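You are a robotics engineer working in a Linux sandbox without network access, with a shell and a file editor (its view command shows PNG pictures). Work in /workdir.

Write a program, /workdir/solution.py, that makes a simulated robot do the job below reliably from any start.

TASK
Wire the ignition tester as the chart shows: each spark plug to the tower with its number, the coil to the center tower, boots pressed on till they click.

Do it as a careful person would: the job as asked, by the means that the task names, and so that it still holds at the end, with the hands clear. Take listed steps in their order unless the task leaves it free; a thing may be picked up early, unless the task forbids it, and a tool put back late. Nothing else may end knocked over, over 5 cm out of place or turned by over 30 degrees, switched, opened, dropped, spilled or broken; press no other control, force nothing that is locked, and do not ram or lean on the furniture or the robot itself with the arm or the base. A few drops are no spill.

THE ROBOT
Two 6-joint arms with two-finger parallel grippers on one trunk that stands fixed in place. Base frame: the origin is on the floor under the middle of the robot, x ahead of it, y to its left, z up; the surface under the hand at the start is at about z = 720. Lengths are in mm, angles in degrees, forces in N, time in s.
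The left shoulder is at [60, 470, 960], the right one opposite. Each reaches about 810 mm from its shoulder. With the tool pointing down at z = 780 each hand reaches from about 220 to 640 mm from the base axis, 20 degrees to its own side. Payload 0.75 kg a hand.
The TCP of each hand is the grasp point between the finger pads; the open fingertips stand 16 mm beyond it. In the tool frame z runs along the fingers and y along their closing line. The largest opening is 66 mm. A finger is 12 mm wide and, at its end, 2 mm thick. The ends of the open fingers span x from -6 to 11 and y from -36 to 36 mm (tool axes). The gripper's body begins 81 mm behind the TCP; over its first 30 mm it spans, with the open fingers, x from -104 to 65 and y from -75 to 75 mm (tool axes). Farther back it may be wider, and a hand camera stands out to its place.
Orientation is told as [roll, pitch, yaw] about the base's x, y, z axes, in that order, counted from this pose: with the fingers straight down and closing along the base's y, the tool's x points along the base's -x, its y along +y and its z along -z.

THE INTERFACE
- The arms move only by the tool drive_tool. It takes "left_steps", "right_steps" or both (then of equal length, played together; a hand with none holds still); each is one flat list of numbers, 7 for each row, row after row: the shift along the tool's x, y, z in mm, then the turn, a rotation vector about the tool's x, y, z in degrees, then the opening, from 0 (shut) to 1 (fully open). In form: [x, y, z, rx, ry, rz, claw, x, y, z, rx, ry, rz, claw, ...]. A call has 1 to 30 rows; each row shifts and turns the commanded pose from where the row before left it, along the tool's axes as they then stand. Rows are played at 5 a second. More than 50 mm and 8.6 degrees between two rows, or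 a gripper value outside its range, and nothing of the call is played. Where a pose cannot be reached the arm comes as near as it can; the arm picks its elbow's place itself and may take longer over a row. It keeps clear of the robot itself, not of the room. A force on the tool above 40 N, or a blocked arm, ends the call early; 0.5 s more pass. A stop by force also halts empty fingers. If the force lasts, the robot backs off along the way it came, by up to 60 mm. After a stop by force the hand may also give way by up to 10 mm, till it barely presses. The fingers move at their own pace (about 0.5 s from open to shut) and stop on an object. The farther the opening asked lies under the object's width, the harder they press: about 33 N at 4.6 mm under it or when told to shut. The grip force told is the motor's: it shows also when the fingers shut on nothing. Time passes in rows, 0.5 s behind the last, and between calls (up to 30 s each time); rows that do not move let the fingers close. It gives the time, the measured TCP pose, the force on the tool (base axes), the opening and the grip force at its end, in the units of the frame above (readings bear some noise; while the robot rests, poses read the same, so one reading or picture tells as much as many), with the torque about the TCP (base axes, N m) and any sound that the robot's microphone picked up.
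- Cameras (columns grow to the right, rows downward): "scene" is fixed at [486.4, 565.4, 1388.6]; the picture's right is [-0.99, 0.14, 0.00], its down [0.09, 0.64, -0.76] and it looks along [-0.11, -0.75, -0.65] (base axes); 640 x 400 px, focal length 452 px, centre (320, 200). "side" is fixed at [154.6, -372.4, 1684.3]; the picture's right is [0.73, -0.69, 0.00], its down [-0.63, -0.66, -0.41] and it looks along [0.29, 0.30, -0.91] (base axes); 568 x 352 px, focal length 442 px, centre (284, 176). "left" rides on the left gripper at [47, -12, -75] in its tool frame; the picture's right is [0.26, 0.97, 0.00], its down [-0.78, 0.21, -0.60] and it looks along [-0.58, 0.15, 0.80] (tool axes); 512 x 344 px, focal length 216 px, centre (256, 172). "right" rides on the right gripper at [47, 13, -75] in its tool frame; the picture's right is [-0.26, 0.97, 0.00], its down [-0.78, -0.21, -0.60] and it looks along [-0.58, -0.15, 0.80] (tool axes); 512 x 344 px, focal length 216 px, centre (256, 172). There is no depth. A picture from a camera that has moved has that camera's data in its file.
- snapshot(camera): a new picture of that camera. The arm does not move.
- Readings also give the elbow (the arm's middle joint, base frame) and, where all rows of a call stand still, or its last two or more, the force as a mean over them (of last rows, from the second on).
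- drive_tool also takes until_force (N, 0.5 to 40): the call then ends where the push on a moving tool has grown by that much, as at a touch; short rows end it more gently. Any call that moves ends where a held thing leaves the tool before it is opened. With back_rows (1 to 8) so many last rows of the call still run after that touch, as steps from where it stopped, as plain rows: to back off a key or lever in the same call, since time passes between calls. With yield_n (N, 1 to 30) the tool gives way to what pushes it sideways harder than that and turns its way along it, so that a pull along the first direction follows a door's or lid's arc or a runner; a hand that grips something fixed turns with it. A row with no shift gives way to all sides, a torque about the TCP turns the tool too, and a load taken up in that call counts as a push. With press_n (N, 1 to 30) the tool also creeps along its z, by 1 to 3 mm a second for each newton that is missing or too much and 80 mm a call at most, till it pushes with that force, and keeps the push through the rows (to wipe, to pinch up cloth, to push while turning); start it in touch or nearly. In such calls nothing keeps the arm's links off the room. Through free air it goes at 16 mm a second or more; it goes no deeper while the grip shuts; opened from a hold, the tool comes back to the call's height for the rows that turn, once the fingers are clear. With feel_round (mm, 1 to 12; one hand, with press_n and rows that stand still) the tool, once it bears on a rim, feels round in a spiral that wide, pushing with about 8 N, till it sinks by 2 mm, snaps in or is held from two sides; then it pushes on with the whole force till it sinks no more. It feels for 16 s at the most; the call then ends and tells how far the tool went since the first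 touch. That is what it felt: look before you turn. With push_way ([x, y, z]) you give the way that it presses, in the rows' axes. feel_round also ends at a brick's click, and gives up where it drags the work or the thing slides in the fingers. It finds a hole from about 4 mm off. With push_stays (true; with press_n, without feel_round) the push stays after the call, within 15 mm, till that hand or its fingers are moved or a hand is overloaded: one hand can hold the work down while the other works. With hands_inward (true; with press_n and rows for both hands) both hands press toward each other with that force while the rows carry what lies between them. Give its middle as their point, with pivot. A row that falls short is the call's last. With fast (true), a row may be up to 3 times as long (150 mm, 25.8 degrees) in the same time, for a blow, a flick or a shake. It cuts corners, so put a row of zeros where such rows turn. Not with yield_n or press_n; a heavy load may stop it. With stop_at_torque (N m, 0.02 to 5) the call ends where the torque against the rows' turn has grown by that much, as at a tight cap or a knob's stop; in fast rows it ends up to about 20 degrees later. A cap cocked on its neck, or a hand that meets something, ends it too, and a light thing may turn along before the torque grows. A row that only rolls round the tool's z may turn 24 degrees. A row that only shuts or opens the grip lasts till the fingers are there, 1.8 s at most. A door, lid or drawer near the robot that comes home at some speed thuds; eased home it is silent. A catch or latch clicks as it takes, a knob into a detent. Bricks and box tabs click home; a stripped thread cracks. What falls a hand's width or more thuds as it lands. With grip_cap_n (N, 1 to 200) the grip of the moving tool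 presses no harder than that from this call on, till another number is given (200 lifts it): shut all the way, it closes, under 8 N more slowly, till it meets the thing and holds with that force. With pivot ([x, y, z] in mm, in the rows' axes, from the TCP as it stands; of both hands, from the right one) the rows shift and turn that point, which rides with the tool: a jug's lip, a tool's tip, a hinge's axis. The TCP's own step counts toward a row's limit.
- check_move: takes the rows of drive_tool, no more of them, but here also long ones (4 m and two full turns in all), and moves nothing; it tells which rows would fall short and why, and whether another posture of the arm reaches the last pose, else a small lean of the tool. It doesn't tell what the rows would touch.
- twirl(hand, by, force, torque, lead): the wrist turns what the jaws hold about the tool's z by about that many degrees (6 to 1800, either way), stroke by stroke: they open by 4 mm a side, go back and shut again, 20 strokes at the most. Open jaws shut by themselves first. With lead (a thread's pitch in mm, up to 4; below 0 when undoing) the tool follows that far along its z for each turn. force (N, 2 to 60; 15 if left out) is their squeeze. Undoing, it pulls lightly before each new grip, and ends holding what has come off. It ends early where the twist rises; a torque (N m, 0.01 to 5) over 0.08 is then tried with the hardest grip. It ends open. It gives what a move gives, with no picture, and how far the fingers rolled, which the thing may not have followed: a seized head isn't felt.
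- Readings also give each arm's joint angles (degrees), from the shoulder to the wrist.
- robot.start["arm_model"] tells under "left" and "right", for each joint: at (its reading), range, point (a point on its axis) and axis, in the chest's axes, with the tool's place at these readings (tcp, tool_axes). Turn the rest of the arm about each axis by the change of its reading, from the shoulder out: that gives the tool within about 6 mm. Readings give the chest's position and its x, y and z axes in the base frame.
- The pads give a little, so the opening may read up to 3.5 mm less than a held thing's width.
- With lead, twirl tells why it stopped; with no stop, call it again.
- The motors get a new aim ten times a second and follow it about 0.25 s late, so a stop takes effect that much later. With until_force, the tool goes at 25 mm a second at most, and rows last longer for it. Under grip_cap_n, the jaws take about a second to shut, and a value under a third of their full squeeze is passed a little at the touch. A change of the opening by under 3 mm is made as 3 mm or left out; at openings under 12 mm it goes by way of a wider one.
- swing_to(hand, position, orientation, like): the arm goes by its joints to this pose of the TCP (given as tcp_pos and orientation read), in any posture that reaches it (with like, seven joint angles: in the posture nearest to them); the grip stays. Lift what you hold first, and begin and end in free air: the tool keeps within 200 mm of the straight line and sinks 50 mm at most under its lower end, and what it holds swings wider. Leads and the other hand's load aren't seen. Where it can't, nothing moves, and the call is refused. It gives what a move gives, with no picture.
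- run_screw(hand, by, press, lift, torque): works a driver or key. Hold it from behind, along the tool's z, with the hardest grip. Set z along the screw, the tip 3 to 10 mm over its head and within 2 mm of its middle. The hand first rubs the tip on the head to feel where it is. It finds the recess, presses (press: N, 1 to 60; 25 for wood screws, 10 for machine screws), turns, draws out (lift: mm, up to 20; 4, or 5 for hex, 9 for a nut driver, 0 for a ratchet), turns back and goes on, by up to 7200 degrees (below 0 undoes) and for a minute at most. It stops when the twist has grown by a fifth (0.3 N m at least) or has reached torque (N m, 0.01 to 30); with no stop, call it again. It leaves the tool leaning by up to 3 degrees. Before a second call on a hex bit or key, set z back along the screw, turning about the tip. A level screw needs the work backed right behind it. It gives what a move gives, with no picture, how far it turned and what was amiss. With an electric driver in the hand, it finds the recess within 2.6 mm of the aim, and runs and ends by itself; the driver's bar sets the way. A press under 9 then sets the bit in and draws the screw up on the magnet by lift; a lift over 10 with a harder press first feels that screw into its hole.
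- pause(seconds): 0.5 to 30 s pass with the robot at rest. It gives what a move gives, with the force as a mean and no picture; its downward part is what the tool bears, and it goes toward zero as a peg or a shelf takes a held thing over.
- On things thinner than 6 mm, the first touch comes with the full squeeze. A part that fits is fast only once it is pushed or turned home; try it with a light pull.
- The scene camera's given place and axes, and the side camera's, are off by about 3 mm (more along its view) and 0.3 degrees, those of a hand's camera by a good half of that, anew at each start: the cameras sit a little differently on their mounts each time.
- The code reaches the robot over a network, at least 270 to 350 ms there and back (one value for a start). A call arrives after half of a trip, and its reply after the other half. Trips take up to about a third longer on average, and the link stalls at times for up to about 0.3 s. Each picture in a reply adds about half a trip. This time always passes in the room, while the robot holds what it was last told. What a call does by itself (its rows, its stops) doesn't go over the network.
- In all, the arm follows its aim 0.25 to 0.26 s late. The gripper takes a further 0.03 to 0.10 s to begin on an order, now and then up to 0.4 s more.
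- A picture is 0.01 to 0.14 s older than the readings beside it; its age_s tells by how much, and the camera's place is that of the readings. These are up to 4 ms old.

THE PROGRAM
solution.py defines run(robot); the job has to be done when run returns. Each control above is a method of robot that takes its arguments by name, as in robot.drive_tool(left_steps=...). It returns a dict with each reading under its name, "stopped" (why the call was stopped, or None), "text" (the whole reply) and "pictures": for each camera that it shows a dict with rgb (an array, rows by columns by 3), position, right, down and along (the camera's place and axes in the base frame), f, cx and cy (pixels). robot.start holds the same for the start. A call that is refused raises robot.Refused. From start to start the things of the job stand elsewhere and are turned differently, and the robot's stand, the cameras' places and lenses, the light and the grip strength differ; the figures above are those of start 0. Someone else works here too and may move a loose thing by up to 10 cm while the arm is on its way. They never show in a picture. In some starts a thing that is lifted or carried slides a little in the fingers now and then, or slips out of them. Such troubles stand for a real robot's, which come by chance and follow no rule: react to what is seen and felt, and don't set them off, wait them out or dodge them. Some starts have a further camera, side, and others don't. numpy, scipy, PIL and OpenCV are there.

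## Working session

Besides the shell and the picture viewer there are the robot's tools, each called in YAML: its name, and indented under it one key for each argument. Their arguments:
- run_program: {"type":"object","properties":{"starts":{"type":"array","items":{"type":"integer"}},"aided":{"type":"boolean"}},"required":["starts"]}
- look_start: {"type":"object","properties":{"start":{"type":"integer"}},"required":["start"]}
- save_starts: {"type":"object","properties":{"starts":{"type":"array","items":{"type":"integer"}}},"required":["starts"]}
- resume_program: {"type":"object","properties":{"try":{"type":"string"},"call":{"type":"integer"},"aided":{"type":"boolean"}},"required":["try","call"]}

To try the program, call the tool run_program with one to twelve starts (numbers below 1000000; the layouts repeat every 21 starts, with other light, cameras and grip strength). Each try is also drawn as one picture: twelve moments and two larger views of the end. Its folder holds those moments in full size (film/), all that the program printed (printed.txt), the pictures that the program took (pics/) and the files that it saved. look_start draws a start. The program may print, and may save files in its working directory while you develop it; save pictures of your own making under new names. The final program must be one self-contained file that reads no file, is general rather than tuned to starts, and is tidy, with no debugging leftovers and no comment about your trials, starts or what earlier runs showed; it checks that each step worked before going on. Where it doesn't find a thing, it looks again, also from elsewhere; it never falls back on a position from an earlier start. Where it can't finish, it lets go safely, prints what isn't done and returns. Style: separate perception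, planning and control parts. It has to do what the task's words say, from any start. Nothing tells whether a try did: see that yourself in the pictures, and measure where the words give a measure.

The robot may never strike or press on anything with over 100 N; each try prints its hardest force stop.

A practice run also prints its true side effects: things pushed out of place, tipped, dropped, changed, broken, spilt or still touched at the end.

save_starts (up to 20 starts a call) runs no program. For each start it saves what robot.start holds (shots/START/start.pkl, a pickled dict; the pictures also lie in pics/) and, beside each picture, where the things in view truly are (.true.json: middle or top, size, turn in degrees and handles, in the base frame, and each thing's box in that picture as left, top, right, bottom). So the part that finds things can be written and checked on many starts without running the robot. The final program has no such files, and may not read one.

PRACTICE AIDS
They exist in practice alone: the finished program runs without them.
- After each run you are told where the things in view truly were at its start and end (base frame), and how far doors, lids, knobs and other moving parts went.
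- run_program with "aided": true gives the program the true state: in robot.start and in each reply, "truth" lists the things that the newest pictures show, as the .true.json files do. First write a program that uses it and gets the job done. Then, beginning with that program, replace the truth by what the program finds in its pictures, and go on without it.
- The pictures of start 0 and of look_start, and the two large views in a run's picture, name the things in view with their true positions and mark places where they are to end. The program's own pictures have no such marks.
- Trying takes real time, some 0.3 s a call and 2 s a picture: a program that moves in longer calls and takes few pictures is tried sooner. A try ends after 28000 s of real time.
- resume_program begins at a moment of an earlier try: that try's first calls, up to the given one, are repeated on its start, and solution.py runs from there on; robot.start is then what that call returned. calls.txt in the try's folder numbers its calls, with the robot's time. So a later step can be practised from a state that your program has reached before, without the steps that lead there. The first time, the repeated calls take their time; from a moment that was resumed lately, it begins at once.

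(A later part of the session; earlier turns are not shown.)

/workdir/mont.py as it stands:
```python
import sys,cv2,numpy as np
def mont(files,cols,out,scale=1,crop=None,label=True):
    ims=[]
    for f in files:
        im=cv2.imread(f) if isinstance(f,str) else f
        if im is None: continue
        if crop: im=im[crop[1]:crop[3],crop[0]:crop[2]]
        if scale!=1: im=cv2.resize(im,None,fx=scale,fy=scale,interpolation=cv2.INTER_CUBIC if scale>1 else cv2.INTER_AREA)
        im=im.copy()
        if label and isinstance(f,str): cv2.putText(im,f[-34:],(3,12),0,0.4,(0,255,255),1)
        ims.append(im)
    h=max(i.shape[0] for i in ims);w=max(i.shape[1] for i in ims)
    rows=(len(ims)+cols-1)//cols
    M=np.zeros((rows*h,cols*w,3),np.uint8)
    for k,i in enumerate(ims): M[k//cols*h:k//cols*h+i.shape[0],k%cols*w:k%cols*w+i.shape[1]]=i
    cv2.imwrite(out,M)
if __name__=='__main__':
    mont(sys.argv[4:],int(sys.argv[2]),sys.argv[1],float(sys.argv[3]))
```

```bash
cd /workdir && cat src/n_strategy.py; cat src/e_survey.py
```

```text
from m_plan import *  # DEV


class Strategy:
    """Chooses which boot goes on a post, and whether it gets there directly, from hand to hand, or by a halt."""

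    def __init__(self, rig, post, anchor):
        self.rig, self.post, self.anchor = rig, post, anchor
        self.misses, self.detours = [], 0

    def candidates(self):
        """The loose boots that may go on: the other end of the anchor's lead, or ends of unused leads."""
        loose = self.rig.loose
        if self.anchor is not None:
            boot = self.rig.seated[self.anchor]
            sure = boot.mate in loose and (boot.colour == "blue" or boot.margin > 3.5 and boot.support > 0.7)
            return [boot.mate] if sure else []
        yellow = [boot for boot in loose if boot.colour == "yellow" and (boot.mate is None or boot.mate in loose)]
        standing = [boot for boot in yellow if boot.stands_on(self.post)]
        half_done = sum(boot.colour == "yellow" for boot in self.rig.seated.values()) % 2
        return standing or [boot for boot in yellow if boot.mate or boot.score > 0.88 and not half_done]

    def reluctance(self, boot):
        """What speaks against this boot. A lead is best taken at its end near the plugs, and from the top."""
        cost = 10 * (1 - boot.score)
        if self.anchor is None:
            far_end = boot.path[-1]
            cost += 12 * (boot.middle[1] > far_end[1]) + (detours(boot, self.post)[0].cost if boot.mate else 8)
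            cost += 0.02 * np.clip(-140 - far_end[0], -80, 80) * (self.post != "plug 4")
            for other in self.rig.loose:
                if other not in (boot, boot.mate):
                    apart = boot.path[:, None] - other.path
                    crossing = norm(apart[..., :2]) < 6
                    cost += np.clip(-0.4 * apart[..., 2][crossing].mean(), 0, 1.5) if crossing.any() else 0
        return cost

    def missed(self, hand, grasp):
        """How often a grasp like this one has come to nothing."""
        return sum(norm(point - grasp.point) < 15 and (1 if other is hand else 0.5) for other, point in self.misses)

    def choose(self):
        boots = sorted(self.candidates(), key=self.reluctance)
        self.seatings = {hand: self.rig.planner(hand, wanted=boots[0] if self.anchor else None)
                         .beside(NO_SPHERES).seatings(self.post) for hand in self.rig.hands}
        note("  seatings", *[np.array(list(s.values())) for s in self.seatings.values()])  # DEV
        plans = [self.direct(boot, hand) for boot in boots for hand in self.rig.hands]
        fair = lambda limit: cheapest(plans) is not None and cheapest(plans).cost < limit + 6 * self.detours
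        if self.anchor is not None and not fair(12):
            plans += [self.by_both_hands(boots[0], hand) for hand in self.rig.hands]
        if not fair(18):
            plans += [self.by_a_halt(boot, hand) for boot in boots[:3] for hand in self.rig.hands]
        for p in plans: p and note("  option", p.kind, p.hand.side, p.boot.middle.round(), p.cost, "grasp", p.grasp.cost, p.grasp.lean, p.grasp.from_mouth, p.grasp.sign, p.grasp.opening, "rel", self.reluctance(p.boot))  # DEV
        return cheapest(plans)

    def _plan(self, kind, cost, hand, boot, grasp, **details):
        cost += self.reluctance(boot) + 4 * self.missed(hand, grasp)
        return Choice(cost, kind=kind, hand=hand, boot=boot, grasp=grasp, **details)

    def direct(self, boot, hand):
        found = self.rig.planner(hand, wanted=boot).transfer(boot, self.seatings[hand])
        return found and self._plan("direct", found.cost, hand, boot, found.grasp)

    def by_both_hands(self, boot, giver):
        """One hand lifts the boot by its cable and holds it out to the other."""
        planner = self.rig.planner(giver, wanted=boot)
        plans = []
        for sign in (1, -1) if self.seatings[self.rig.other(giver)] else ():
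            grasps = filter(None, (planner.handle(boot, steps, sign) for steps in (4, 5, 6)))
            grasp = min(grasps, key=lambda grasp: grasp.cost + 4 * self.missed(giver, grasp), default=None)
            meeting = grasp and self.meeting(giver, hold_of(grasp), boot, 12)
            plans += [meeting and self._plan("both hands", 3 + 0.6 * grasp.cost + meeting.cost, giver, boot, grasp)]
        return cheapest(plans)

    def meeting(self, giver, held, boot, tries=30):
        """The giver's best posture for the other hand to take the boot."""
        taker, meetings = self.rig.other(giver), []
        planner = self.rig.planner(taker, carried=boot)
        for offer in self.rig.planner(giver, carried=boot).offers(held, boot.mate):
            arm = arm_spheres(giver.calibration, offer.posture, 2 * CABLE_RADIUS)
            found = planner.beside(arm).transfer(offer.shown, self.seatings[taker])
            if found:
                eye = apply(shifted(found.grasp.tool, -found.grasp.side * STANDOFF), taker.told_mount[:3, 3])
                cost = offer.cost + found.cost + 3 * dark_backdrop(eye, offer.shown, arm)
                meetings.append(Choice(cost, posture=offer.posture))
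            tries -= 1 if found else 0.3
            if tries <= 0:
                break
        return cheapest(meetings)

    def by_a_halt(self, boot, hand):
        """The hand lays the boot down where one of the arms can take it and seat it."""
        planner, others = self.rig.planner(hand, wanted=boot), [b for b in self.rig.loose if b is not boot]
        grasps = [planner.handle(boot, steps, sign) for steps in (0, 3, 6, 10, 15, 21) for sign in (1, -1)]
        takers = {taker: self.rig.planner(taker, carried=boot) for taker in self.rig.hands}
        plans = []
        for grasp in sorted(filter(None, grasps), key=lambda grasp: grasp.cost + 4 * self.missed(hand, grasp))[:3]:
            for landing in takers[hand].landings(grasp, boot, others)[:5]:
                onward = cheapest(takers[taker].transfer(landing.landed, self.seatings[taker]) for taker in takers)
                cost = 4 + grasp.cost + landing.cost + (onward.cost if onward else 25)
                plans.append(self._plan("halt", cost, hand, boot, grasp, landing=landing))
        return cheapest(plans)


def dark_backdrop(eye, boot, spheres):
    """The share of a boot that is seen from the eye against or next to an arm or the robot's trunk."""
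    rays = unit(boot.axis() - eye)
    reach = (spheres[:, :3] - eye) @ rays.T
    beside = (norm(eye + reach[..., None] * rays - spheres[:, None, :3]) - spheres[:, 3:]) / np.maximum(reach, 1)
    return np.mean(np.maximum(np.clip(1 - beside.min(0) / 0.2, 0, 1), rays[:, 0] < -0.4))
from c_models import *  # DEV
from d_vision import *  # DEV

TABLE_HEIGHT = 720.0
CABLE_LENGTHS = {"yellow": 400.0, "blue": 384.0}


def find_tester(picture):
    """The bench frame in the base frame and the quality of its fit; the red cap gives the places to try."""
    red = cv2.morphologyEx((picture.red > 0.6).astype(np.uint8), cv2.MORPH_CLOSE, np.ones((5, 5), np.uint8))
    _, _, boxes, _ = cv2.connectedComponentsWithStats(red)
    eye, parts, best = picture.told[:3, 3], tester_parts(), (None, 0.0)
    spread = np.array([12, 12, 5, 0.5, 0.5, 3.0])
    for left, top, width, height, area in boxes[1:]:
        ray = picture.rays([left + width / 2, top + height / 2], picture.told)
        distance = (TABLE_HEIGHT + 98 - eye[2]) / min(ray[2], -1e-3)
        place, size = eye + ray * distance, np.sqrt(area) * distance / picture.focal
        if 60 < size < 150 and 300 < place[0] < 750 and abs(place[1]) < 400:
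            for yaw in (0, -8, 8, -16, 16, -24, 24):
                guess = pose(turn(EZ * yaw), [place[0], place[1], TABLE_HEIGHT])
                fit = Fit(picture, parts, lambda x: invert(nudged(guess, x * spread)) @ picture.told, 6)
                if fit.count > 80 and fit.quality > best[1]:
                    best = nudged(guess, fit.x * spread), fit.quality
                if best[1] > 0.65:
                    return best
    return best


def place_fixed_camera(picture, base, landmarks, screens):
    """Correct a fixed camera's told pose by its view of the tester."""
    told, spread = base @ picture.told, np.array([4, 4, 4, 0.4, 0.4, 0.4])
    blinds = [part.placed(invert(told)) for part in screens]
    fit = Fit(picture, landmarks, lambda x: nudged(told, x * spread), 6, blinds)
    picture.camera, picture.placed = fit.camera, fit.quality > 0.42 and fit.count > 80
    return picture.placed


def fit_boot(picture, guess, spread, opening):
    """A boot's frame in the tool frame from a hand's picture, and the quality of the fit.

    The spread gives the doubt of the guess: along the boot, along the closing line, across both,
    and its turns about the last two.
    """
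    way, middle = -guess[:3, 2], pose(position=EZ * BOOT_LENGTH / 2)
    axes = np.stack([way, unit(np.cross(np.cross(way, EY), way)), unit(np.cross(way, EY))], 1)

    def frame(x):
        step = x * spread
        return nudged(guess @ middle, np.r_[axes @ step[:3], axes[:, 1:] @ step[3:]]) @ invert(middle)

    blinds = [part.placed(invert(picture.mount)) for part in finger_parts(opening)]
    fit = Fit(picture, boot_parts(), lambda x: invert(frame(x)) @ picture.mount, 5, blinds)
    return frame(fit.x), fit.quality if fit.count >= 20 else 0.0


def search_boot(picture, guess, spread, opening, from_mouth, turns):
    """As fit_boot, for a boot that may have turned about a point of its axis; a turned guess must fit clearly better."""
    frame, quality = fit_boot(picture, guess, spread, opening)
    pivot = pose(position=apply(guess, EZ * from_mouth))
    bar = quality + 0.15
    for vector in turns if bar < 1 else ():
        found = fit_boot(picture, pivot @ pose(turn(vector)) @ invert(pivot) @ guess, spread, opening)
        if found[1] > bar:
            (frame, quality), bar = found, found[1]
    return frame, quality


class View:
    """A placed picture, reduced to how deep each pixel lies within the patches of each colour."""

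    def __init__(self, picture, solids):
        self.picture, self.camera = picture, picture.camera
        grid = np.stack(np.meshgrid(np.arange(0, picture.width, 2), np.arange(0, picture.height, 2)), -1) + 0.5
        pixels, size = grid.reshape(-1, 2), (picture.width, picture.height)
        index, depth = first_hits(solids, picture, self.camera, pixels)
        looks = np.array([part.look for part in solids] + ["none"])[index]
        spread = lambda values: cv2.resize(values.reshape(grid.shape[:2]).astype(np.float32), size,
                                           interpolation=cv2.INTER_NEAREST)
        eye, rays = self.camera[:3, 3], picture.rays(pixels, self.camera)
        ground = eye + rays * eye[2] / np.maximum(-rays[:, 2:], 1e-3)
        off_table = ground[:, 0] < TABLE_EDGE
        depth = np.minimum(np.where(looks == "plate", np.inf, depth), np.where(off_table, 1e4, norm(ground - eye) + 25))
        self.horizon = cv2.erode(spread(depth), np.ones((3, 3)))
        table = (looks == "none") & (np.abs(ground[:, 0] + 60) < 150) & (np.abs(ground[:, 1] + 50) < 350)
        masks = self._patches(picture, spread(table) > 0, spread(looks == "plate") > 0)
        shade = (norm(ground[:, :2]) < 64) | (norm(ground[:, :2] - COIL_MOUTH[:2]) < 40)
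        murk = np.isin(looks, ("coil", "dark", "screen")) | (looks == "plate") & shade
        broad = cv2.morphologyEx(masks["dark"].astype(np.uint8), cv2.MORPH_OPEN, np.ones((25, 25), np.uint8))
        masks["murk"] = spread(murk) + spread(off_table) * broad > 0
        masks["grey"] = (spread(looks == "plate") > 0) & ~masks["boot"]
        self.inside = {name: self._signed_distance(mask, name == "boot") for name, mask in masks.items()}

    @staticmethod
    def _patches(picture, table, plate):
        """The colours are judged against the table's wood, which cancels the camera's cast."""
        wooden = table & (picture.tones[..., 1] + picture.tones[..., 2] > 0.45)
        wood = np.median(picture.tones[wooden if wooden.sum() > 200 else ~plate], 0)
        light, red, green = np.moveaxis(picture.tones - wood, 2, 0)
        ridge = cv2.morphologyEx(green, cv2.MORPH_TOPHAT, np.ones((7, 7), np.uint8))
        yellow = ((green > 0.45) | (green > 0.2) & (ridge > 0.33)) & (red < 0.4) & (light > -1.5)
        blue = (red + green < -1.2) & (light > -1.9)
        dark = ((light < -0.3) & (red + green < -0.35) | (light < -1.1)) & (red < 0.4) & ~blue & ~yellow
        if plate.sum() > 50:
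            dimmer, warmer = np.median(light[plate]) - light, red + green - np.median((red + green)[plate])
            on_plate = (dimmer + np.clip(1.5 * warmer, -0.2, 0.2) > 0.2) & (dimmer > -0.05) & ~blue & ~yellow
            dark = np.where(plate, on_plate, dark)
        return {"yellow": yellow, "blue": blue, "dark": dark, "boot": yellow | blue | dark}

    @staticmethod
    def _signed_distance(mask, close):
        mask = mask.astype(np.uint8)
        if close:
            mask = cv2.morphologyEx(mask, cv2.MORPH_CLOSE, np.ones((3, 3), np.uint8))
        within, without = (cv2.distanceTransform(m, cv2.DIST_L2, 5) for m in (mask, 1 - mask))
        return np.clip(np.where(mask, within - 0.5, 0.5 - without), -60, 60).astype(np.float32)

    def sample(self, points, *names):
        """How well each point is seen, the mm per pixel there, and how many mm within each patch it appears."""
        local = (points - self.camera[:3, 3].astype(points.dtype)) @ self.camera[:3, :3].astype(points.dtype)
        scale = np.maximum(local[:, 2], 1) / self.picture.focal
        u, v = (local[:, k] / scale + self.picture.centre[k] for k in (0, 1))
        seen = (local[:, 2] > 30) & (u > 1) & (u < self.picture.width - 2) & (v > 1) & (v < self.picture.height - 2)
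        i, j = np.where(seen, v, 0), np.where(seen, u, 0)
        row, column = i.astype(np.int32), j.astype(np.int32)
        seen &= self.horizon[row, column] ** 2 > np.einsum("ij,ij->i", local, local)
        down, across, values = i - row, j - column, []
        for image in (self.inside[name] for name in names):
            upper = image[row, column] * (1 - across) + image[row, column + 1] * across
            lower = image[row + 1, column] * (1 - across) + image[row + 1, column + 1] * across
            values.append((upper * (1 - down) + lower * down) * scale)
        return (seen * np.clip(2.1 - 0.6 * scale, 0.35, 1), scale, *values)

    def cable_vote(self, points, colour, reach):
        """The weight of this view, and its vote: from 1 within reach of a cable's middle to -1.5 far from it."""
        weight, scale, inside, dark = self.sample(points, colour, "dark")
        off = np.maximum(CABLE_RADIUS - 0.7 * scale - inside - reach, 0) / (1.5 + 0.8 * scale)
        vote = 2.5 * np.exp(-0.5 * off ** 2) - 1.5
        return weight, weight * np.where(dark > 0, np.maximum(vote, -0.6), vote)

    def boot_vote(self, points, radius):
        """The same for a boot's axis. Darkness before a dark thing says little, and a boot may be as grey as the plate."""
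        weight, scale, inside, dark, murk, grey = self.sample(points, "boot", "dark", "murk", "grey")
        murky = (murk > -1) & (dark > 0)
        weight = weight * np.where(murky, 0.15, np.where(grey > 0, 0.4, 1))
        off = np.maximum(radius - 0.9 * scale - inside, 0) / (2.5 + 0.8 * scale)
        vote = np.minimum(2.5 * np.exp(-0.5 * off ** 2) - 1.5, np.where(murky, 0.5, np.where(dark > 0, 1, -0.3)))
        return weight, weight * np.where((grey > -4) & (dark > -5), np.maximum(vote, 0), vote)


class Boot:
    """A boot: the middle of its mouth, the way that the mouth points, and its post if it is seated.

    A survey adds its cable's path, the boot at the other end, and how sure that pairing is.
    """

    def __init__(self, mouth, way, colour, score=1.0, post=None):
        self.colour, self.score, self.post = colour, score, post
        self.path, self.mate, self.margin, self.support = np.zeros((0, 3)), None, 0.0, 0.0
        self.place(mouth, way)

    def place(self, mouth, way):
        """Set the pose; a boot that is nearly flat on the table is taken to lie on it."""
        middle = mouth - BOOT_LENGTH / 2 * way
        self.lying = middle[2] < BOOT_RADIUS + 3.5 and abs(way[2]) < 0.16 and middle[0] > TABLE_EDGE
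        if self.lying:
            middle, way = np.r_[middle[:2], BOOT_RADIUS], unit(way * [1, 1, 0])
        self.middle, self.way = middle, way
        self.mouth, self.tail = middle + BOOT_LENGTH / 2 * way, middle - BOOT_LENGTH / 2 * way

    def hang(self, frame):
        """Set the pose of a boot that is held in the air, and guess the arc of its cable."""
        self.place(frame[:3, 3], -frame[:3, 2])
        t = np.linspace(0, 1, len(self.path))[:, None]
        ends = [self.tail, self.tail - 150 * self.way, self.mate.tail - 150 * self.mate.way, self.mate.tail]
        self.path = sum(end * count * t ** k * (1 - t) ** (3 - k) for k, (end, count) in enumerate(zip(ends, (1, 3, 3, 1))))
        self.mate.path = self.path[::-1]

    def stands_on(self, post):
        off = self.mouth - POST_TIPS[post]
        return self.way[2] < -0.9 and norm(off[:2]) < 6 and -30 < off[2] < 0

    def axis(self, count=7):
        return np.linspace(self.mouth - 5 * self.way, self.tail + 8 * self.way, count)


def depth_in_table(points):
    """Positive under the table's top, leaving some doubt about where its edge is."""
    return np.minimum(-points[..., 2], points[..., 0] - TABLE_EDGE - 15)


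def sphere_points(count):
    k = np.arange(count) + 0.5
    z, angle = 1 - 2 * k / count, k * np.pi * (3 - np.sqrt(5))
    return np.c_[np.sqrt(1 - z * z) * np.cos(angle), np.sqrt(1 - z * z) * np.sin(angle), z]


class Survey:
    """Cables and loose boots in space, from several views. Seated boots are among the views' solids."""

    LOW, HIGH, CELL = np.array([-378.0, -524, -128]), np.array([180.0, 376, 380]), 4.0
    BODY = np.array([[5, 5.5], [13, 8], [21, 8.5], [29, 8.5], [37, 8.5], [44, 8]])

    STRIDE, LOOSE_END = 8.0, 12.0
    TURNS = np.array([[0, 0]] + [[size * np.cos(a), size * np.sin(a)] for k, size in enumerate((0.1, 0.22, 0.42))
                                 for a in (np.arange(6) + k / 2) * np.pi / 3])

    def __init__(self, views, seated):
        self.views, self.seated = views, seated
        self.cables = self._carve()
        self.boots = []
        self._admit(self._find_boots(), 0.5)
        self._pair_all()
        lone = [boot for boot in seated + self.boots if boot.mate is None and boot.support > 0.6]
        if self._admit([self._end_of(boot) for boot in lone], 0.1):
            self._pair_all()

    def _poll(self, points, vote):
        """The mean vote of the views that see each point; few views count for less."""
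        flat = points.reshape(-1, 3)
        seen, votes = np.sum([vote(view, flat) for view in self.views], 0)
        return (votes / np.maximum(seen, 2.5)).reshape(points.shape[:-1])

    def cable_score(self, points, colour, reach=0.0):
        return self._poll(points, lambda view, flat: view.cable_vote(flat, colour, reach))

    def _carve(self):
        """For each colour the cells of a grid that look like cable from all sides."""
        axes = [np.arange(a, b, 3 * self.CELL, dtype=np.float32) for a, b in zip(self.LOW + self.CELL, self.HIGH)]
        coarse = np.stack(np.meshgrid(*axes), -1).reshape(-1, 3)
        coarse = coarse[depth_in_table(coarse) < 0]
        eighths = np.stack(np.meshgrid(*[[-self.CELL, 0, self.CELL]] * 3), -1).reshape(-1, 3)
        cables = {}
        for colour in ("yellow", "blue"):
            cells = (coarse[self.cable_score(coarse, colour, 9.0) > 0.55][:, None] + eighths).reshape(-1, 3)
            cables[colour] = cells[self.cable_score(cells, colour, 1.5) > 0.65]
        return cables

    def boot_score(self, tails, ways, colour):
        """How well a dark body ahead of each tail and a cable behind it agree with the views."""
        body = tails[:, None] + self.BODY[:, :1] * ways[:, None]
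        radii = np.tile(self.BODY[:, 1], len(tails))
        dark = self._poll(body, lambda view, flat: view.boot_vote(flat, radii)).mean(1)
        cable = self.cable_score(tails[:, None] - np.array([[4], [9], [15]]) * ways[:, None], colour, 0.7).mean(1)
        mouths = tails + BOOT_LENGTH * ways
        lowest = [mouths - np.outer(BOOT_RADIUS * norm(ways[:, :2]) - 1.5, EZ), tails - 4 * EZ]
        return 0.65 * dark + 0.35 * cable - 0.1 * np.maximum(depth_in_table(np.array(lowest)), 0).sum(0)

    def _find_boots(self):
        """Places where a boot seems to sit on the end of a cable."""
        directions = sphere_points(160)
        for colour, cells in self.cables.items():
            tails, ways = np.repeat(cells, len(directions), 0), np.tile(directions, (len(cells), 1))
            middles = np.round((tails + 28 * ways) / self.CELL).astype(np.int64)
            keys, first, back = np.unique(middles @ [1 << 40, 1 << 20, 1], return_index=True, return_inverse=True)
            dark = self._poll(middles[first] * self.CELL, lambda view, flat: view.boot_vote(flat, 5.5))
            likely = (dark[back] > 0.35) & (depth_in_table(middles * self.CELL) < 0)
            tails, ways = tails[likely], ways[likely]
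            scores = self.boot_score(tails, ways, colour) if len(tails) else np.zeros(0)
            for _ in range(24):
                if not len(scores) or scores.max() < 0.15:
                    break
                tail, way = tails[scores.argmax()], ways[scores.argmax()]
                boot = self._settle(tail, way, colour, (3, 2.2, 1.5, 1, 0.6))
                for tail, way in ((tail, way), (boot.tail, boot.way)):
                    scores[(norm(tails - tail) < 12) & (ways @ way > 0.85)] = -1
                yield boot

    def _settle(self, tail, way, colour, steps):
        """The best boot near this one, by random steps of these sizes."""
        random = np.random.default_rng(0)
        for size in steps:
            jitter = lambda: size * np.r_[[[0, 0, 0]], random.normal(size=(120, 3))]
            tails = tail + jitter()
            ways = unit(tail + 45 * way + jitter() - tails)
            merit = self.boot_score(tails, ways, colour)
            top = np.argsort(-merit)[:5]
            tail, way = tails[top].mean(0), unit(ways[top].mean(0))
        return Boot(tail + BOOT_LENGTH * way, way, colour, merit.max())

    def _end_of(self, boot):
        """A boot that cannot be made out by itself lies where the cable of this one ends."""
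        return self._settle(boot.path[-1], unit(boot.path[-1] - boot.path[-5]), boot.colour, (1.5, 1, 0.6))

    def _admit(self, found, least_score):
        """Add the best of these boots that have room beside the tester and each other. True if there are any."""
        solids = tester_parts()[1:] + [rod(boot.mouth, boot.tail + 10 * EZ, BOOT_RADIUS + 4) for boot in self.seated]
        bare_posts, count = POST_TIPS.keys() - {boot.post for boot in self.seated}, len(self.boots)
        for boot in sorted((boot for boot in found if boot.score > least_score), key=lambda boot: -boot.score):
            free = min(part.distance(boot.axis()).min() for part in solids) > 2 or any(map(boot.stands_on, bare_posts))
            if free and all(norm(boot.axis()[:, None] - other.axis()).min() > 10 for other in self.boots):
                self.boots.append(boot)
        return len(self.boots) > count

    def _pair_all(self):
        """Pair the boots, and drop the doubtful ones that find no mate."""
        for colour in self.cables:
            self._pair([boot for boot in self.seated + self.boots if boot.colour == colour])
        self.boots = [boot for boot in self.boots if boot.mate or boot.score > 0.8 and not self._is_double(boot)]

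    def _is_double(self, boot):
        """Whether this is no more than a second, worse sighting of a boot that has its mate."""
        return not (boot.mate or boot.post) and any(b.mate and norm(b.tail - boot.tail) < 25 for b in self.boots)

    def _pair(self, boots):
        """Join the boots two by two so that the cables between them are the likeliest as a whole."""
        traces = [self._trace(boot, boots) for boot in boots]
        merits = np.array([[merit for merit, _ in trace] for trace in traces]).reshape(len(boots), len(boots))
        alone = np.diag(merits)
        trust = np.array([5.0 if boot.post else 22 * min(boot.score - 0.88, 0) for boot in boots])
        gains = np.maximum(merits, merits.T) - np.maximum(alone[:, None], alone) + trust[:, None] + trust
        wired = np.array([[CHART.get(a.post, "") == b.post for a in boots] for b in boots])
        wired |= wired.T
        gains = np.where(wired, 50, np.where(wired.any(0) | wired.any(0)[:, None], 0, gains))
        paths = {(a, b): traces[a][b][1] if merits[a, b] >= merits[b, a] else traces[b][a][1][::-1]
                 for a, b in zip(*np.nonzero(np.triu(gains > 0, 1)))}

        @functools.lru_cache(maxsize=None)
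        def shared(first, second):
            """Two leads cannot run through the same stretch of cable."""
            return 0.6 * max(0, np.sum(norm(paths[first][:, None] - paths[second]).min(1) < 5) - 3)

        def best(free, chosen=()):
            options = [(0.0, chosen)]
            for k, pair in enumerate(free):
                gain = gains[pair] - sum(shared(pair, other) for other in chosen)
                if gain > 0:
                    total, pairs = best([other for other in free[k + 1:] if not set(other) & set(pair)], (*chosen, pair))
                    options.append((total + gain, pairs))
            return max(options)

        total, pairs = best(list(paths))
        for k, boot in enumerate(boots):
            boot.path, boot.mate = traces[k][k][1], None
        for a, b in pairs:
            boots[a].path, boots[b].path = paths[a, b], paths[a, b][::-1]
            boots[a].mate, boots[b].mate = boots[b], boots[a]
        rivals = [pair for pair in paths if not any(self._is_double(boots[k]) for k in pair)]
        for a, b in pairs:
            boots[a].margin = boots[b].margin = total - best([pair for pair in rivals if pair != (a, b)])[0]
        for boot in boots:
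            boot.support = self.cable_score(boot.path, boot.colour).mean()

    def _trace(self, boot, ends):
        """A beam search over smooth paths of a cable's length: the best one from this boot to each end.

        The entry for the boot itself is the best path that ends nowhere.
        """
        paths, ways, scores = boot.tail[None, None], -boot.way[None], np.zeros(1)
        steps = int(CABLE_LENGTHS[boot.colour] / self.STRIDE)
        best = [(-np.inf, None)] * len(ends)
        for step in range(1, steps + 5):
            first = unit(np.cross(ways, np.where(np.abs(ways[:, 2:]) < 0.9, EZ, EX)))
            turned = unit(ways[:, None] + self.TURNS @ np.stack([first, np.cross(ways, first)], 1))
            points = paths[:, -1:] + self.STRIDE * turned
            gains = self.cable_score(points, boot.colour) - 5 * np.sum(self.TURNS ** 2, 1)
            totals = (scores[:, None] + gains - 0.3 * np.maximum(depth_in_table(points - 3 * EZ), 0)).ravel()
            points, turned = points.reshape(-1, 3), turned.reshape(-1, 3)
            kept = self._varied(points, turned, totals)
            paths = np.concatenate([paths[kept // len(self.TURNS)], points[kept, None]], 1)
            ways, scores = turned[kept], totals[kept]
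            for k, end in enumerate(ends if step >= steps - 4 else ()):
                merit = scores + 0.8 * (steps - step) - ((step - steps) / 2) ** 2
                if end is boot:
                    merit = merit - self.LOOSE_END
                else:
                    merit = merit - (norm(paths[:, -1] - end.tail) / 6) ** 2 - (angle_between(ways, end.way) / 25) ** 2
                if merit.max() > best[k][0]:
                    best[k] = merit.max(), paths[merit.argmax()]
        return best

    @staticmethod
    def _varied(points, ways, scores, width=200):
        """The best paths, with few of them in any one place so that rivals stay in the race."""
        order = np.argsort(-scores)
        cell = lambda values: np.floor(values).astype(np.int64) @ (1021 ** np.arange(values.shape[1]))
        order = order[np.sort(np.unique(cell(np.c_[points[order] / 3, ways[order] / 0.2]), return_index=True)[1])]
        places = cell(points[order] / 9)
        grouped = np.argsort(places, kind="stable")
        rank = np.arange(len(order)) - np.searchsorted(places[grouped], places[grouped])
        return order[np.sort(grouped[rank < 14])][:width]
```

```bash
cd /workdir && cat lg.sh rs.py sv.py rv.py; ls runs/018_start6 | tr '\n' ' '; grep -nE "plan |LOOK|SETBACK|option|  boot|width|offer|meeting|closer|!" runs/018_start6/log.txt | awk -F: '{ $1=""; print }' | cut -c1-170 | sed -n '55,175p'
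```

```text
#!/bin/bash
# lg.sh run from to : compact log
awk -v a=$2 -v b=$3 '$1>=a && $1<=b' runs/$1/log.txt | grep -v "${4:-XXXX}" | sed 's/  */ /g' | cut -c1-${5:-200}
# rs.py [run:k,k ...] : redo saved surveys with the present code
import sys,pickle,glob,time
from solution import *
import solution as S_
from sv import load,draw,scene,mont
np.set_printoptions(precision=1,suppress=True,linewidth=200)
def rebuild(S):
    seated=[b for b in S['boots'] if b.post]
    seated=[seated_boot(b.post,b.colour) for b in seated]
    marks=tester_parts()+[p for b in seated if b.post!='coil' for p in boot_parts(boot_frame(b.mouth,b.way))]
    V=[]
    for v in S['views']:
        c=v['camera'];p=Picture(dict(rgb=v['rgb'],f=v['f'],cx=v['c'][0]+.5,cy=v['c'][1]+.5,right=c[:3,0],down=c[:3,1],along=c[:3,2],position=c[:3,3]))
        w=View(p,marks);w.horizon=np.minimum(w.horizon,v["horizon"].astype(np.float32));V.append(w)
    return V,seated
def show(A):
    return ' | '.join('%d%s %s %s%.2f>%s m%.0f s%.2f'%(k,b.colour[0],b.post or b.middle.round().astype(int).tolist(),'',b.score,A.index(b.mate) if b.mate else '-',b.margin,b.support) for k,b in enumerate(A) if not(b.post and b.mate and b.mate.post))
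if __name__=='__main__':
    jobs=[]
    for a in sys.argv[1:]:
        run,_,ks=a.partition(':')
        jobs+=[(run,int(k)) for k in ks.split(',')] if ks else [(run,k+1) for k in range(len(glob.glob(f'runs/{run}/survey*.pkl')))]
    for run,k in jobs:
        S=load(run,k);V,seated=rebuild(S);t=time.time();sv=Survey(V,seated);A=seated+sv.boots
        want=10-len(seated);good=[b for b in sv.boots if b.mate];odd=[b for b in sv.boots if not b.mate]
        open_=[b for b in seated if b.post!='coil' and (b.mate is None or not b.mate.post)]
        print(run[4:],k,'%.1fs'%(time.time()-t),'paired %d/%d'%(len(good),want),'min score %.2f'%min([b.score for b in good] or [0]),'min margin %.0f'%min([b.margin for b in good] or [0]),
          'anchor',[(b.post,b.mate and b.mate.middle.round().tolist(),round(float(b.margin)),round(float(b.support),2)) for b in open_],'blue %.0f'%seated[0].margin,'odd',[(b.middle.round().tolist(),round(float(b.score),2)) for b in odd if b.score>.7],flush=True)
# sv.py run k[,k..] views : draw survey boots on its views
import sys,pickle,glob,cv2,numpy as np
from solution import *
from mont import mont
def load(run,k): return pickle.load(open(f'/workdir/runs/{run}/survey{k:02d}.pkl','rb'))
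def proj(v,P):
    L=(np.asarray(P)-v['camera'][:3,3])@v['camera'][:3,:3];return L[...,:2]/np.maximum(L[...,2:],1e-3)*v['f']+v['c']
def draw(v,boots,s=1.0,crop=None,lines=True):
    im=np.ascontiguousarray(v['rgb'][...,::-1]);im=cv2.resize(im,None,fx=s,fy=s,interpolation=cv2.INTER_CUBIC)
    for k,b in enumerate(boots):
        p=np.clip((proj(v,[b.tail,b.mouth])+.5)*s,-3000,3000).astype(int)
        cv2.line(im,tuple(p[0]),tuple(p[1]),(255,0,255),1);cv2.putText(im,str(k),tuple(p[1]+[3,0]),0,.45,(255,255,255),1)
        if lines and len(b.path) and b.mate not in boots[:k]:
            for q in np.clip((proj(v,b.path)+.5)*s,-3000,3000).astype(int): cv2.circle(im,tuple(q),1,(0,0,255) if b.mate else (255,255,0),-1)
    if crop: im=im[int(crop[1]*s):int(crop[3]*s),int(crop[0]*s):int(crop[2]*s)]
    return im
def scene(S): return [v for v in S['views'] if v['rgb'].shape[1]==640][0]
if __name__=='__main__':
    ims=[]
    for a in sys.argv[2:]:
        run,ks,vs=a.split(':')
        for k in map(int,ks.split(',')):
            S=load(run,k)
            for j in vs.split(','):
                if j=='s': ims.append(draw(scene(S),S['boots'],1.28,(90,90,490,360)))
                elif j=='S': ims.append(draw(scene(S),S['boots'],0.8))
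                else: ims.append(draw(S['views'][int(j)],S['boots']))
    mont(ims,int(sys.argv[1]),'v/m.png')
# rv.py run k views : redo a survey and draw it
from rs import *
run,k=sys.argv[1],int(sys.argv[2])
S=load(run,k);V,seated=rebuild(S);sv=Survey(V,seated);A=seated+sv.boots;print(show(A));ims=[]
for j in sys.argv[3].split(','):
    ims.append(draw(scene(S),A,1.9,(90,90,490,360)) if j=='s' else draw(S['views'][int(j)],A,1.5))
mont(ims,2,'v/m.png')
calls.txt film.png log.txt printed.txt solution.py survey01.pkl survey02.pkl survey03.pkl survey04.pkl survey05.pkl survey06.pkl survey07.pkl survey08.pkl survey09.pkl survey10.pkl survey11.pkl survey12.pkl survey13.pkl survey14.pkl survey15.pkl survey16.pkl survey17.pkl survey18.pkl survey19.pkl survey20.pkl survey21.pkl  233 closer 0.97 [0.2 1.2 0.3] 1.92
 241 width 16.4
 247    ! ["right hand out of reach, approached as far as the arm can  row 17 (row 17  the arm can't take that pose from this posture; short by 16.0 mm and 5.0 degrees)"]
 273    ! ['heard  snap']
 309   boot 0 coil b [  0. 150. 145.] [ -0.  -0. -10.] 1.0 mate 9 11.32 0.79
 309   boot 1 plug 3 y [   0. -230.   86.] [ -0.  -0. -10.] 1.0 mate 2 50.0 0.93
 309   boot 2 tower 3 y [ 31.  31. 139.] [ -0.  -0. -10.] 1.0 mate 1 50.0 0.93
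 309   boot 3 plug 2 y [   0. -180.   86.] [ -0.  -0. -10.] 1.0 mate 5 16.76 0.95
 309   boot 4  y [-201. -304.    9.] [  0. -10.  -0.] 0.95 mate 7 11.01 0.97
 309   boot 5  y [-93. 107.  25.] [-0.7  6.  -7.9] 0.95 mate 3 16.76 0.95
 309   boot 6  y [ -90. -141.    9.] [  0.1 -10.   -0. ] 0.93 mate 8 10.94 0.9
 309   boot 7  y [-185.  143.    9.] [ 0.6 10.  -0. ] 0.92 mate 4 11.01 0.97
 309   boot 8  y [-80. 308.  13.] [ 0.7  9.8 -2.1] 0.89 mate 6 10.94 0.9
 309   boot 9  b [-97. 249.   9.] [-9.9  1.1  0. ] 0.67 mate 0 11.32 0.79
 309   option direct right [-93. 107.  25.] 6.52 grasp 0.41 48 32.0 1 32.0 rel 0.52
 309 plan tower 2 right [-93. 107.  25.] direct 6.52  [-92.1 103.4  29.6]
 321 closer 0.84 [-2.5 -2.6  1.6] 3.39
 329 width 16.4
 359    ! ['heard  snap']
 394   boot 0 coil b [  0. 150. 145.] [ -0.  -0. -10.] 1.0 mate 9 2.17 0.78
 394   boot 1 plug 3 y [   0. -230.   86.] [ -0.  -0. -10.] 1.0 mate 2 50.0 0.93
 394   boot 2 tower 3 y [ 31.  31. 139.] [ -0.  -0. -10.] 1.0 mate 1 50.0 0.93
 394   boot 3 plug 2 y [   0. -180.   86.] [ -0.  -0. -10.] 1.0 mate 4 50.0 0.93
 394   boot 4 tower 2 y [ 31. -31. 139.] [ -0.  -0. -10.] 1.0 mate 3 50.0 0.93
 394   boot 5  y [-201. -306.    9.] [ -0.3 -10.   -0. ] 0.94 mate 7 11.71 0.97
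 394   boot 6  y [ -90. -141.    9.] [  0.5 -10.   -0. ] 0.93 mate 8 11.43 0.96
 394   boot 7  y [-185.  144.    9.] [ 0.8 10.  -0. ] 0.91 mate 5 11.71 0.97
 394   boot 8  y [-79. 308.  14.] [ 0.7  9.8 -2. ] 0.9 mate 6 11.43 0.96
 394   boot 9  b [-99. 249.  20.] [-9.5  1.2  2.8] 0.26 mate 0 2.17 0.78
 394 LOOK AGAIN center tower 1
 438   boot 0 coil b [  0. 150. 145.] [ -0.  -0. -10.] 1.0 mate 9 8.11 0.84
 438   boot 1 plug 3 y [   0. -230.   86.] [ -0.  -0. -10.] 1.0 mate 2 50.0 0.92
 438   boot 2 tower 3 y [ 31.  31. 139.] [ -0.  -0. -10.] 1.0 mate 1 50.0 0.92
 438   boot 3 plug 2 y [   0. -180.   86.] [ -0.  -0. -10.] 1.0 mate 4 50.0 0.92
 438   boot 4 tower 2 y [ 31. -31. 139.] [ -0.  -0. -10.] 1.0 mate 3 50.0 0.92
 438   boot 5  y [-79. 308.  13.] [ 0.5  9.8 -1.7] 0.95 mate 8 11.06 0.96
 438   boot 6  y [-184.  144.    9.] [ 0.4 10.  -0. ] 0.94 mate 7 11.44 0.97
 438   boot 7  y [-201. -306.    9.] [ -0.1 -10.   -0. ] 0.92 mate 6 11.44 0.97
 438   boot 8  y [ -90. -140.    9.] [  0.5 -10.   -0. ] 0.91 mate 5 11.06 0.96
 438   boot 9  b [-98. 249.  13.] [-9.9  1.2  1.2] 0.53 mate 0 8.11 0.84
 438   option both hands left [-98. 249.  13.] 11.73 grasp 2.37 85 84.0 -1 22.0 rel 4.73
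 438 plan center tower left [-98. 249.  13.] both hands 11.73  [-41.  242.2   4. ]
 468 width 5.6
 485 meeting 2.25 [-181.2   60.4  194.4] [-6.8 -4.4 -5.9] 2.2
 488 offer 0.39 [-0.   0.1  1. ] [ 4.8 -5.9 -7.9]
 505 meeting 1.87 [-154.4   33.4  187.7] [-6.5 -3.2 -6.9] 1.45
 508 offer 0.52 [-0.  0.  1.] [  4.2  -4.7 -11.1]
 513 closer 0.48 [ 0.3  1.6 -3.1] 2.19
 521 width 1.2
 521 SETBACK center tower the fingers closed to 1 mm
 579   boot 0 coil b [  0. 150. 145.] [ -0.  -0. -10.] 1.0 mate - 8.11 -0.48
 579   boot 1 plug 3 y [   0. -230.   86.] [ -0.  -0. -10.] 1.0 mate 2 50.0 0.92
 579   boot 2 tower 3 y [ 31.  31. 139.] [ -0.  -0. -10.] 1.0 mate 1 50.0 0.92
 579   boot 3 plug 2 y [   0. -180.   86.] [ -0.  -0. -10.] 1.0 mate 4 50.0 0.93
 579   boot 4 tower 2 y [ 31. -31. 139.] [ -0.  -0. -10.] 1.0 mate 3 50.0 0.93
 579   boot 5  b [-191.   23.   18.] [-9.2 -1.8 -3.4] 0.99 mate - 0.0 0.86
 579   boot 6  y [-180. -195.   13.] [ 1.1 -9.9  0. ] 0.98 mate 9 11.24 0.81
 579   boot 7  y [-201. -305.    9.] [  0.3 -10.   -0. ] 0.93 mate 8 11.31 0.9
 579   boot 8  y [-184.  142.    9.] [1.4 9.9 0. ] 0.9 mate 7 11.31 0.9
 579   boot 9  y [-60. -29.  71.] [ 3.2 -8.9  3.1] 0.87 mate 6 11.24 0.81
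 579 LOOK AGAIN center tower 0
 631   boot 0 coil b [  0. 150. 145.] [ -0.  -0. -10.] 1.0 mate - 8.11 -0.46
 631   boot 1 plug 3 y [   0. -230.   86.] [ -0.  -0. -10.] 1.0 mate 2 50.0 0.93
 631   boot 2 tower 3 y [ 31.  31. 139.] [ -0.  -0. -10.] 1.0 mate 1 50.0 0.93
 631   boot 3 plug 2 y [   0. -180.   86.] [ -0.  -0. -10.] 1.0 mate 4 50.0 0.92
 631   boot 4 tower 2 y [ 31. -31. 139.] [ -0.  -0. -10.] 1.0 mate 3 50.0 0.92
 631   boot 5  y [-180. -195.    9.] [ 1.4 -9.9 -0. ] 0.99 mate 8 11.3 0.81
 631   boot 6  b [-191.   24.   18.] [-9.4 -1.5 -3.1] 0.99 mate - 0.0 0.86
 631   boot 7  y [-184.  143.    9.] [ 1.4  9.9 -0. ] 0.92 mate 9 11.4 0.89
 631   boot 8  y [-60. -29.  70.] [ 3.4 -8.8  3.3] 0.9 mate 5 11.3 0.81
 631   boot 9  y [-200. -305.    9.] [  0.1 -10.   -0. ] 0.9 mate 7 11.4 0.89
 631 LOOK AGAIN center tower 0
 717   boot 0 coil b [  0. 150. 145.] [ -0.  -0. -10.] 1.0 mate - 8.11 -0.7
 717   boot 1 plug 3 y [   0. -230.   86.] [ -0.  -0. -10.] 1.0 mate 2 50.0 0.91
 717   boot 2 tower 3 y [ 31.  31. 139.] [ -0.  -0. -10.] 1.0 mate 1 50.0 0.91
 717   boot 3 plug 2 y [   0. -180.   86.] [ -0.  -0. -10.] 1.0 mate 4 50.0 0.93
 717   boot 4 tower 2 y [ 31. -31. 139.] [ -0.  -0. -10.] 1.0 mate 3 50.0 0.93
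 717   boot 5  b [-192.   24.   18.] [-9.3 -1.6 -3.2] 0.99 mate - 0.0 0.87
 717   boot 6  y [-179. -196.    9.] [ 1.4 -9.9 -0. ] 0.98 mate 7 10.86 0.81
 717   boot 7  y [-61. -29.  70.] [ 2.7 -9.1  3.1] 0.94 mate 6 10.86 0.81
 717   boot 8  y [-184.  144.    9.] [1.2 9.9 0. ] 0.93 mate 9 11.63 0.88
 717   boot 9  y [-201. -305.    9.] [  0.2 -10.   -0. ] 0.9 mate 8 11.63 0.88
 717 LOOK AGAIN center tower 0
 754   boot 0 coil b [  0. 150. 145.] [ -0.  -0. -10.] 1.0 mate - 8.11 -0.48
 754   boot 1 plug 3 y [   0. -230.   86.] [ -0.  -0. -10.] 1.0 mate 2 50.0 0.92
 754   boot 2 tower 3 y [ 31.  31. 139.] [ -0.  -0. -10.] 1.0 mate 1 50.0 0.92
 754   boot 3 plug 2 y [   0. -180.   86.] [ -0.  -0. -10.] 1.0 mate 4 50.0 0.92
 754   boot 4 tower 2 y [ 31. -31. 139.] [ -0.  -0. -10.] 1.0 mate 3 50.0 0.92
 754   boot 5  y [-180. -195.    9.] [ 1.2 -9.9 -0. ] 0.99 mate 9 10.0 0.81
 754   boot 6  b [-191.   24.   18.] [-9.3 -1.6 -3.2] 0.98 mate - 0.0 0.85
 754   boot 7  y [-200. -305.    9.] [  0.3 -10.   -0. ] 0.93 mate 8 11.45 0.9
 754   boot 8  y [-184.  143.    9.] [ 1.4  9.9 -0. ] 0.92 mate 7 11.45 0.9
 754   boot 9  y [-60. -29.  70.] [ 3.6 -8.8  3.1] 0.85 mate 5 10.0 0.81
 754   option direct right [-200. -305.    9.] 3.11 grasp 0.21 60 32.0 1 32.0 rel 1.87
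 754   option direct right [-180. -195.    9.] 10.29 grasp 1.08 54 32.0 1 32.0 rel 7.96
 754   option direct right [-184.  143.    9.] 31.73 grasp 1.06 60 32.0 1 32.0 rel 29.65
 754 plan plug 4 right [-200. -305.    9.] direct 3.11  [-200.7 -299.1    9. ]
 766 closer 0.96 [-0.7  1.2  0.5] 0.7
 774 width 16.4
 812    ! ['heard  snap']
 851   boot 0 coil b [  0. 150. 145.] [ -0.  -0. -10.] 1.0 mate - 8.11 -0.49
 851   boot 1 plug 3 y [   0. -230.   86.] [ -0.  -0. -10.] 1.0 mate 2 50.0 0.92
 851   boot 2 tower 3 y [ 31.  31. 139.] [ -0.  -0. -10.] 1.0 mate 1 50.0 0.92
 851   boot 3 plug 2 y [   0. -180.   86.] [ -0.  -0. -10.] 1.0 mate 4 50.0 0.92
 851   boot 4 tower 2 y [ 31. -31. 139.] [ -0.  -0. -10.] 1.0 mate 3 50.0 0.92
 851   boot 5 plug 4 y [   0. -280.   86.] [ -0.  -0. -10.] 1.0 mate 8 4.92 0.96
 851   boot 6  b [-187.   17.   16.] [-9.2 -2.2 -3.2] 0.99 mate - 0.0 0.86
 851   boot 7  y [-185. -197.    9.] [ 4.2 -9.1 -0. ] 0.98 mate - 0.0 0.83
 851   boot 8  y [-75. -43.  26.] [-1.9  3.  -9.3] 0.94 mate 5 4.92 0.96
 851   boot 9  y [-62. -27.  67.] [-0.8  8.5 -5.2] 0.84 mate - 0.0 0.9
 851   option direct right [-75. -43.  26.] 3.92 grasp 0.39 48 32.0 1 32.0 rel 0.59
 851 plan tower 4 right [-75. -43.  26.] direct 3.92  [-73.8 -44.6  31.8]
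 865 closer 0.71 [-0.8 -2.7  1.2] 1.23
 873 width 17.2
 878    ! ["right hand out of reach, approached as far as the arm can  row 10 (row 10  the arm can't take that pose from this posture; short by 15.0 mm and 4.0 degrees)"]
 907    ! ['heard  snap']
 944   boot 0 coil b [  0. 150. 145.] [ -0.  -0. -10.] 1.0 mate - 8.11 -0.51
 944   boot 1 plug 3 y [   0. -230.   86.] [ -0.  -0. -10.] 1.0 mate 2 50.0 0.93
 944   boot 2 tower 3 y [ 31.  31. 139.] [ -0.  -0. -10.] 1.0 mate 1 50.0 0.93
 944   boot 3 plug 2 y [   0. -180.   86.] [ -0.  -0. -10.] 1.0 mate 4 50.0 0.92
 944   boot 4 tower 2 y [ 31. -31. 139.] [ -0.  -0. -10.] 1.0 mate 3 50.0 0.92
```

```bash
cd /workdir && export OMP_NUM_THREADS=1 OPENBLAS_NUM_THREADS=1 && python sv.py 3 018_start6:6:S,3,4 018_start6:7:S,0,3 018_start6:21:S,0,3 && ./lg.sh 018_start6 438 580 "look\|boot" 220; cat runs/018_start6/printed.txt | tail -30 | cut -c1-200
```

```text
438 seatings [1.4 2.5 4.8 9.1] [3.9 3.4 5.3 9.5]
438 option both hands left [-98. 249. 13.] 11.73 grasp 2.37 85 84.0 -1 22.0 rel 4.73
438 plan center tower left [-98. 249. 13.] both hands 11.73 [-41. 242.2 4. ]
455 path 0 0.0 True [21, -19, 110, 1, 89, 21] [38, 49, 70, -5, 56, -160]
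463 down [ 2.1 -0.3 -16.7 -0.1 -0.6 -0.3] [-13.3 8.1 3.9]
464 down [-2.8 0.9 -9.2 0.1 0.5 -0.2] [-3.4 2.6 2.3]
465 down [-1.9 1.8 -3.3 0.3 0.5 -0.2] [ 4.2 -0.9 4.3]
466 down [ 0.6 -0.1 0.2 0.1 0.1 -0.1] [-6.1 2.6 6.1]
468 width 5.6
470 path 2 0.0 True [38, 49, 70, -5, 57, -160] [51, 20, 107, -9, 30, -142] [57, 5, 128, 19, -15, -157] [59, 23, 119, 6, -46, -137]
485 meeting 2.25 [-181.2 60.4 194.4] [-6.8 -4.4 -5.9] 2.2
485 path 0 0.0 True [21, -21, 110, 0, 89, 21] [43, 31, 75, 36, 79, -18]
488 offer 0.39 [-0. 0.1 1. ] [ 4.8 -5.9 -7.9]
488 path 0 0.0 True [43, 29, 76, 36, 79, -17] [21, -19, 110, 0, 89, 21]
493 path 0 0.0 True [59, 23, 120, 7, -45, -138] [48, 39, 105, -30, -68, -123]
505 meeting 1.87 [-154.4 33.4 187.7] [-6.5 -3.2 -6.9] 1.45
505 path 0 0.0 True [21, -20, 110, 0, 89, 21] [50, 20, 86, 16, 64, 13]
508 offer 0.52 [-0. 0. 1.] [ 4.2 -4.7 -11.1]
512 path 0 0.0 True [50, 19, 87, 15, 64, 14] [47, 22, 90, 27, 59, -1]
513 closer 0.48 [ 0.3 1.6 -3.1] 2.19
515 down [ 3.8 13.5 -9.1 -0.2 0.2 0. ] [-7.1 -8.1 0.8]
517 down [ 1. 4.9 -3.8 0.1 0.2 -0.3] [-6.4 -9.2 0.6]
518 down [-1.5 -1.2 0.8 0.1 -0.1 0.4] [ -6.8 -11.9 0.1]
519 down [-1.4 -2.6 0.3 -0.2 0.1 0.1] [ 2.3 3.7 -1.2]
521 width 1.2
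521 SETBACK center tower the fingers closed to 1 mm
524 path 2 0.3 True [46, 26, 81, 26, 64, 1] [47, 12, 95, 21, 64, 10] [32, -10, 100, 7, 87, 21] [21, -19, 110, 0, 89, 21]
528 path 2 0.0 True [48, 39, 106, -29, -67, -122] [56, 29, 111, -26, -54, -118] [70, 45, 74, -48, 19, -58] [67, 55, 62, -53, 39, -43]
542 path 33 0.6 True [70, 45, 73, -54, 41, -40] [81, 35, 81, -57, 52, -45] [28, -20, 93, 5, 114, 34] [21, -19, 110, 0, 89, 21]
550 path 0 0.0 True [22, -20, 110, 0, 89, 22] [51, 18, 74, -1, 85, 42]
553 path 0 0.0 True [51, 16, 75, -1, 85, 43] [35, -17, 106, -1, 88, 46]
556 path 0 0.0 True [35, -17, 105, -1, 88, 46] [8, -21, 104, 9, 91, -70]
560 path 0 0.0 True [7, -21, 104, 10, 91, -71] [21, -19, 110, 0, 89, 21]
564 path 0 0.0 True [21, -19, 109, 1, 90, 21] [58, 32, 52, -3, 96, 26]
568 path 0 0.0 True [58, 32, 52, -2, 96, 26] [56, -20, 112, -11, 63, 16]
571 path 0 0.0 True [56, -19, 111, -11, 64, 16] [38, 13, 71, 6, 91, -63]
574 path 0 0.0 True [38, 12, 71, 6, 91, -63] [21, -19, 110, 0, 89, 21]
579 LOOK AGAIN center tower 0
579 path 0 0.0 True [21, -21, 110, 0, 90, 21] [51, 18, 74, -1, 85, 42]
solution.py:2135: RuntimeWarning: overflow encountered in cast
  keep("survey", dict(views=[dict(rgb=v.picture.rgb.astype(np.uint8), f=v.picture.focal, c=v.picture.centre, camera=v.camera, horizon=v.horizon.astype(np.float16)) for v in views], boots=A, cal=[h.cal
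center tower: the fingers closed to 1 mm
center tower: the boot for it is not found
tower 1: the boot for it is not found
center tower: the boot for it is not found
tower 1: the boot for it is not found
Not done: no boot on center tower, no boot on tower 1
```

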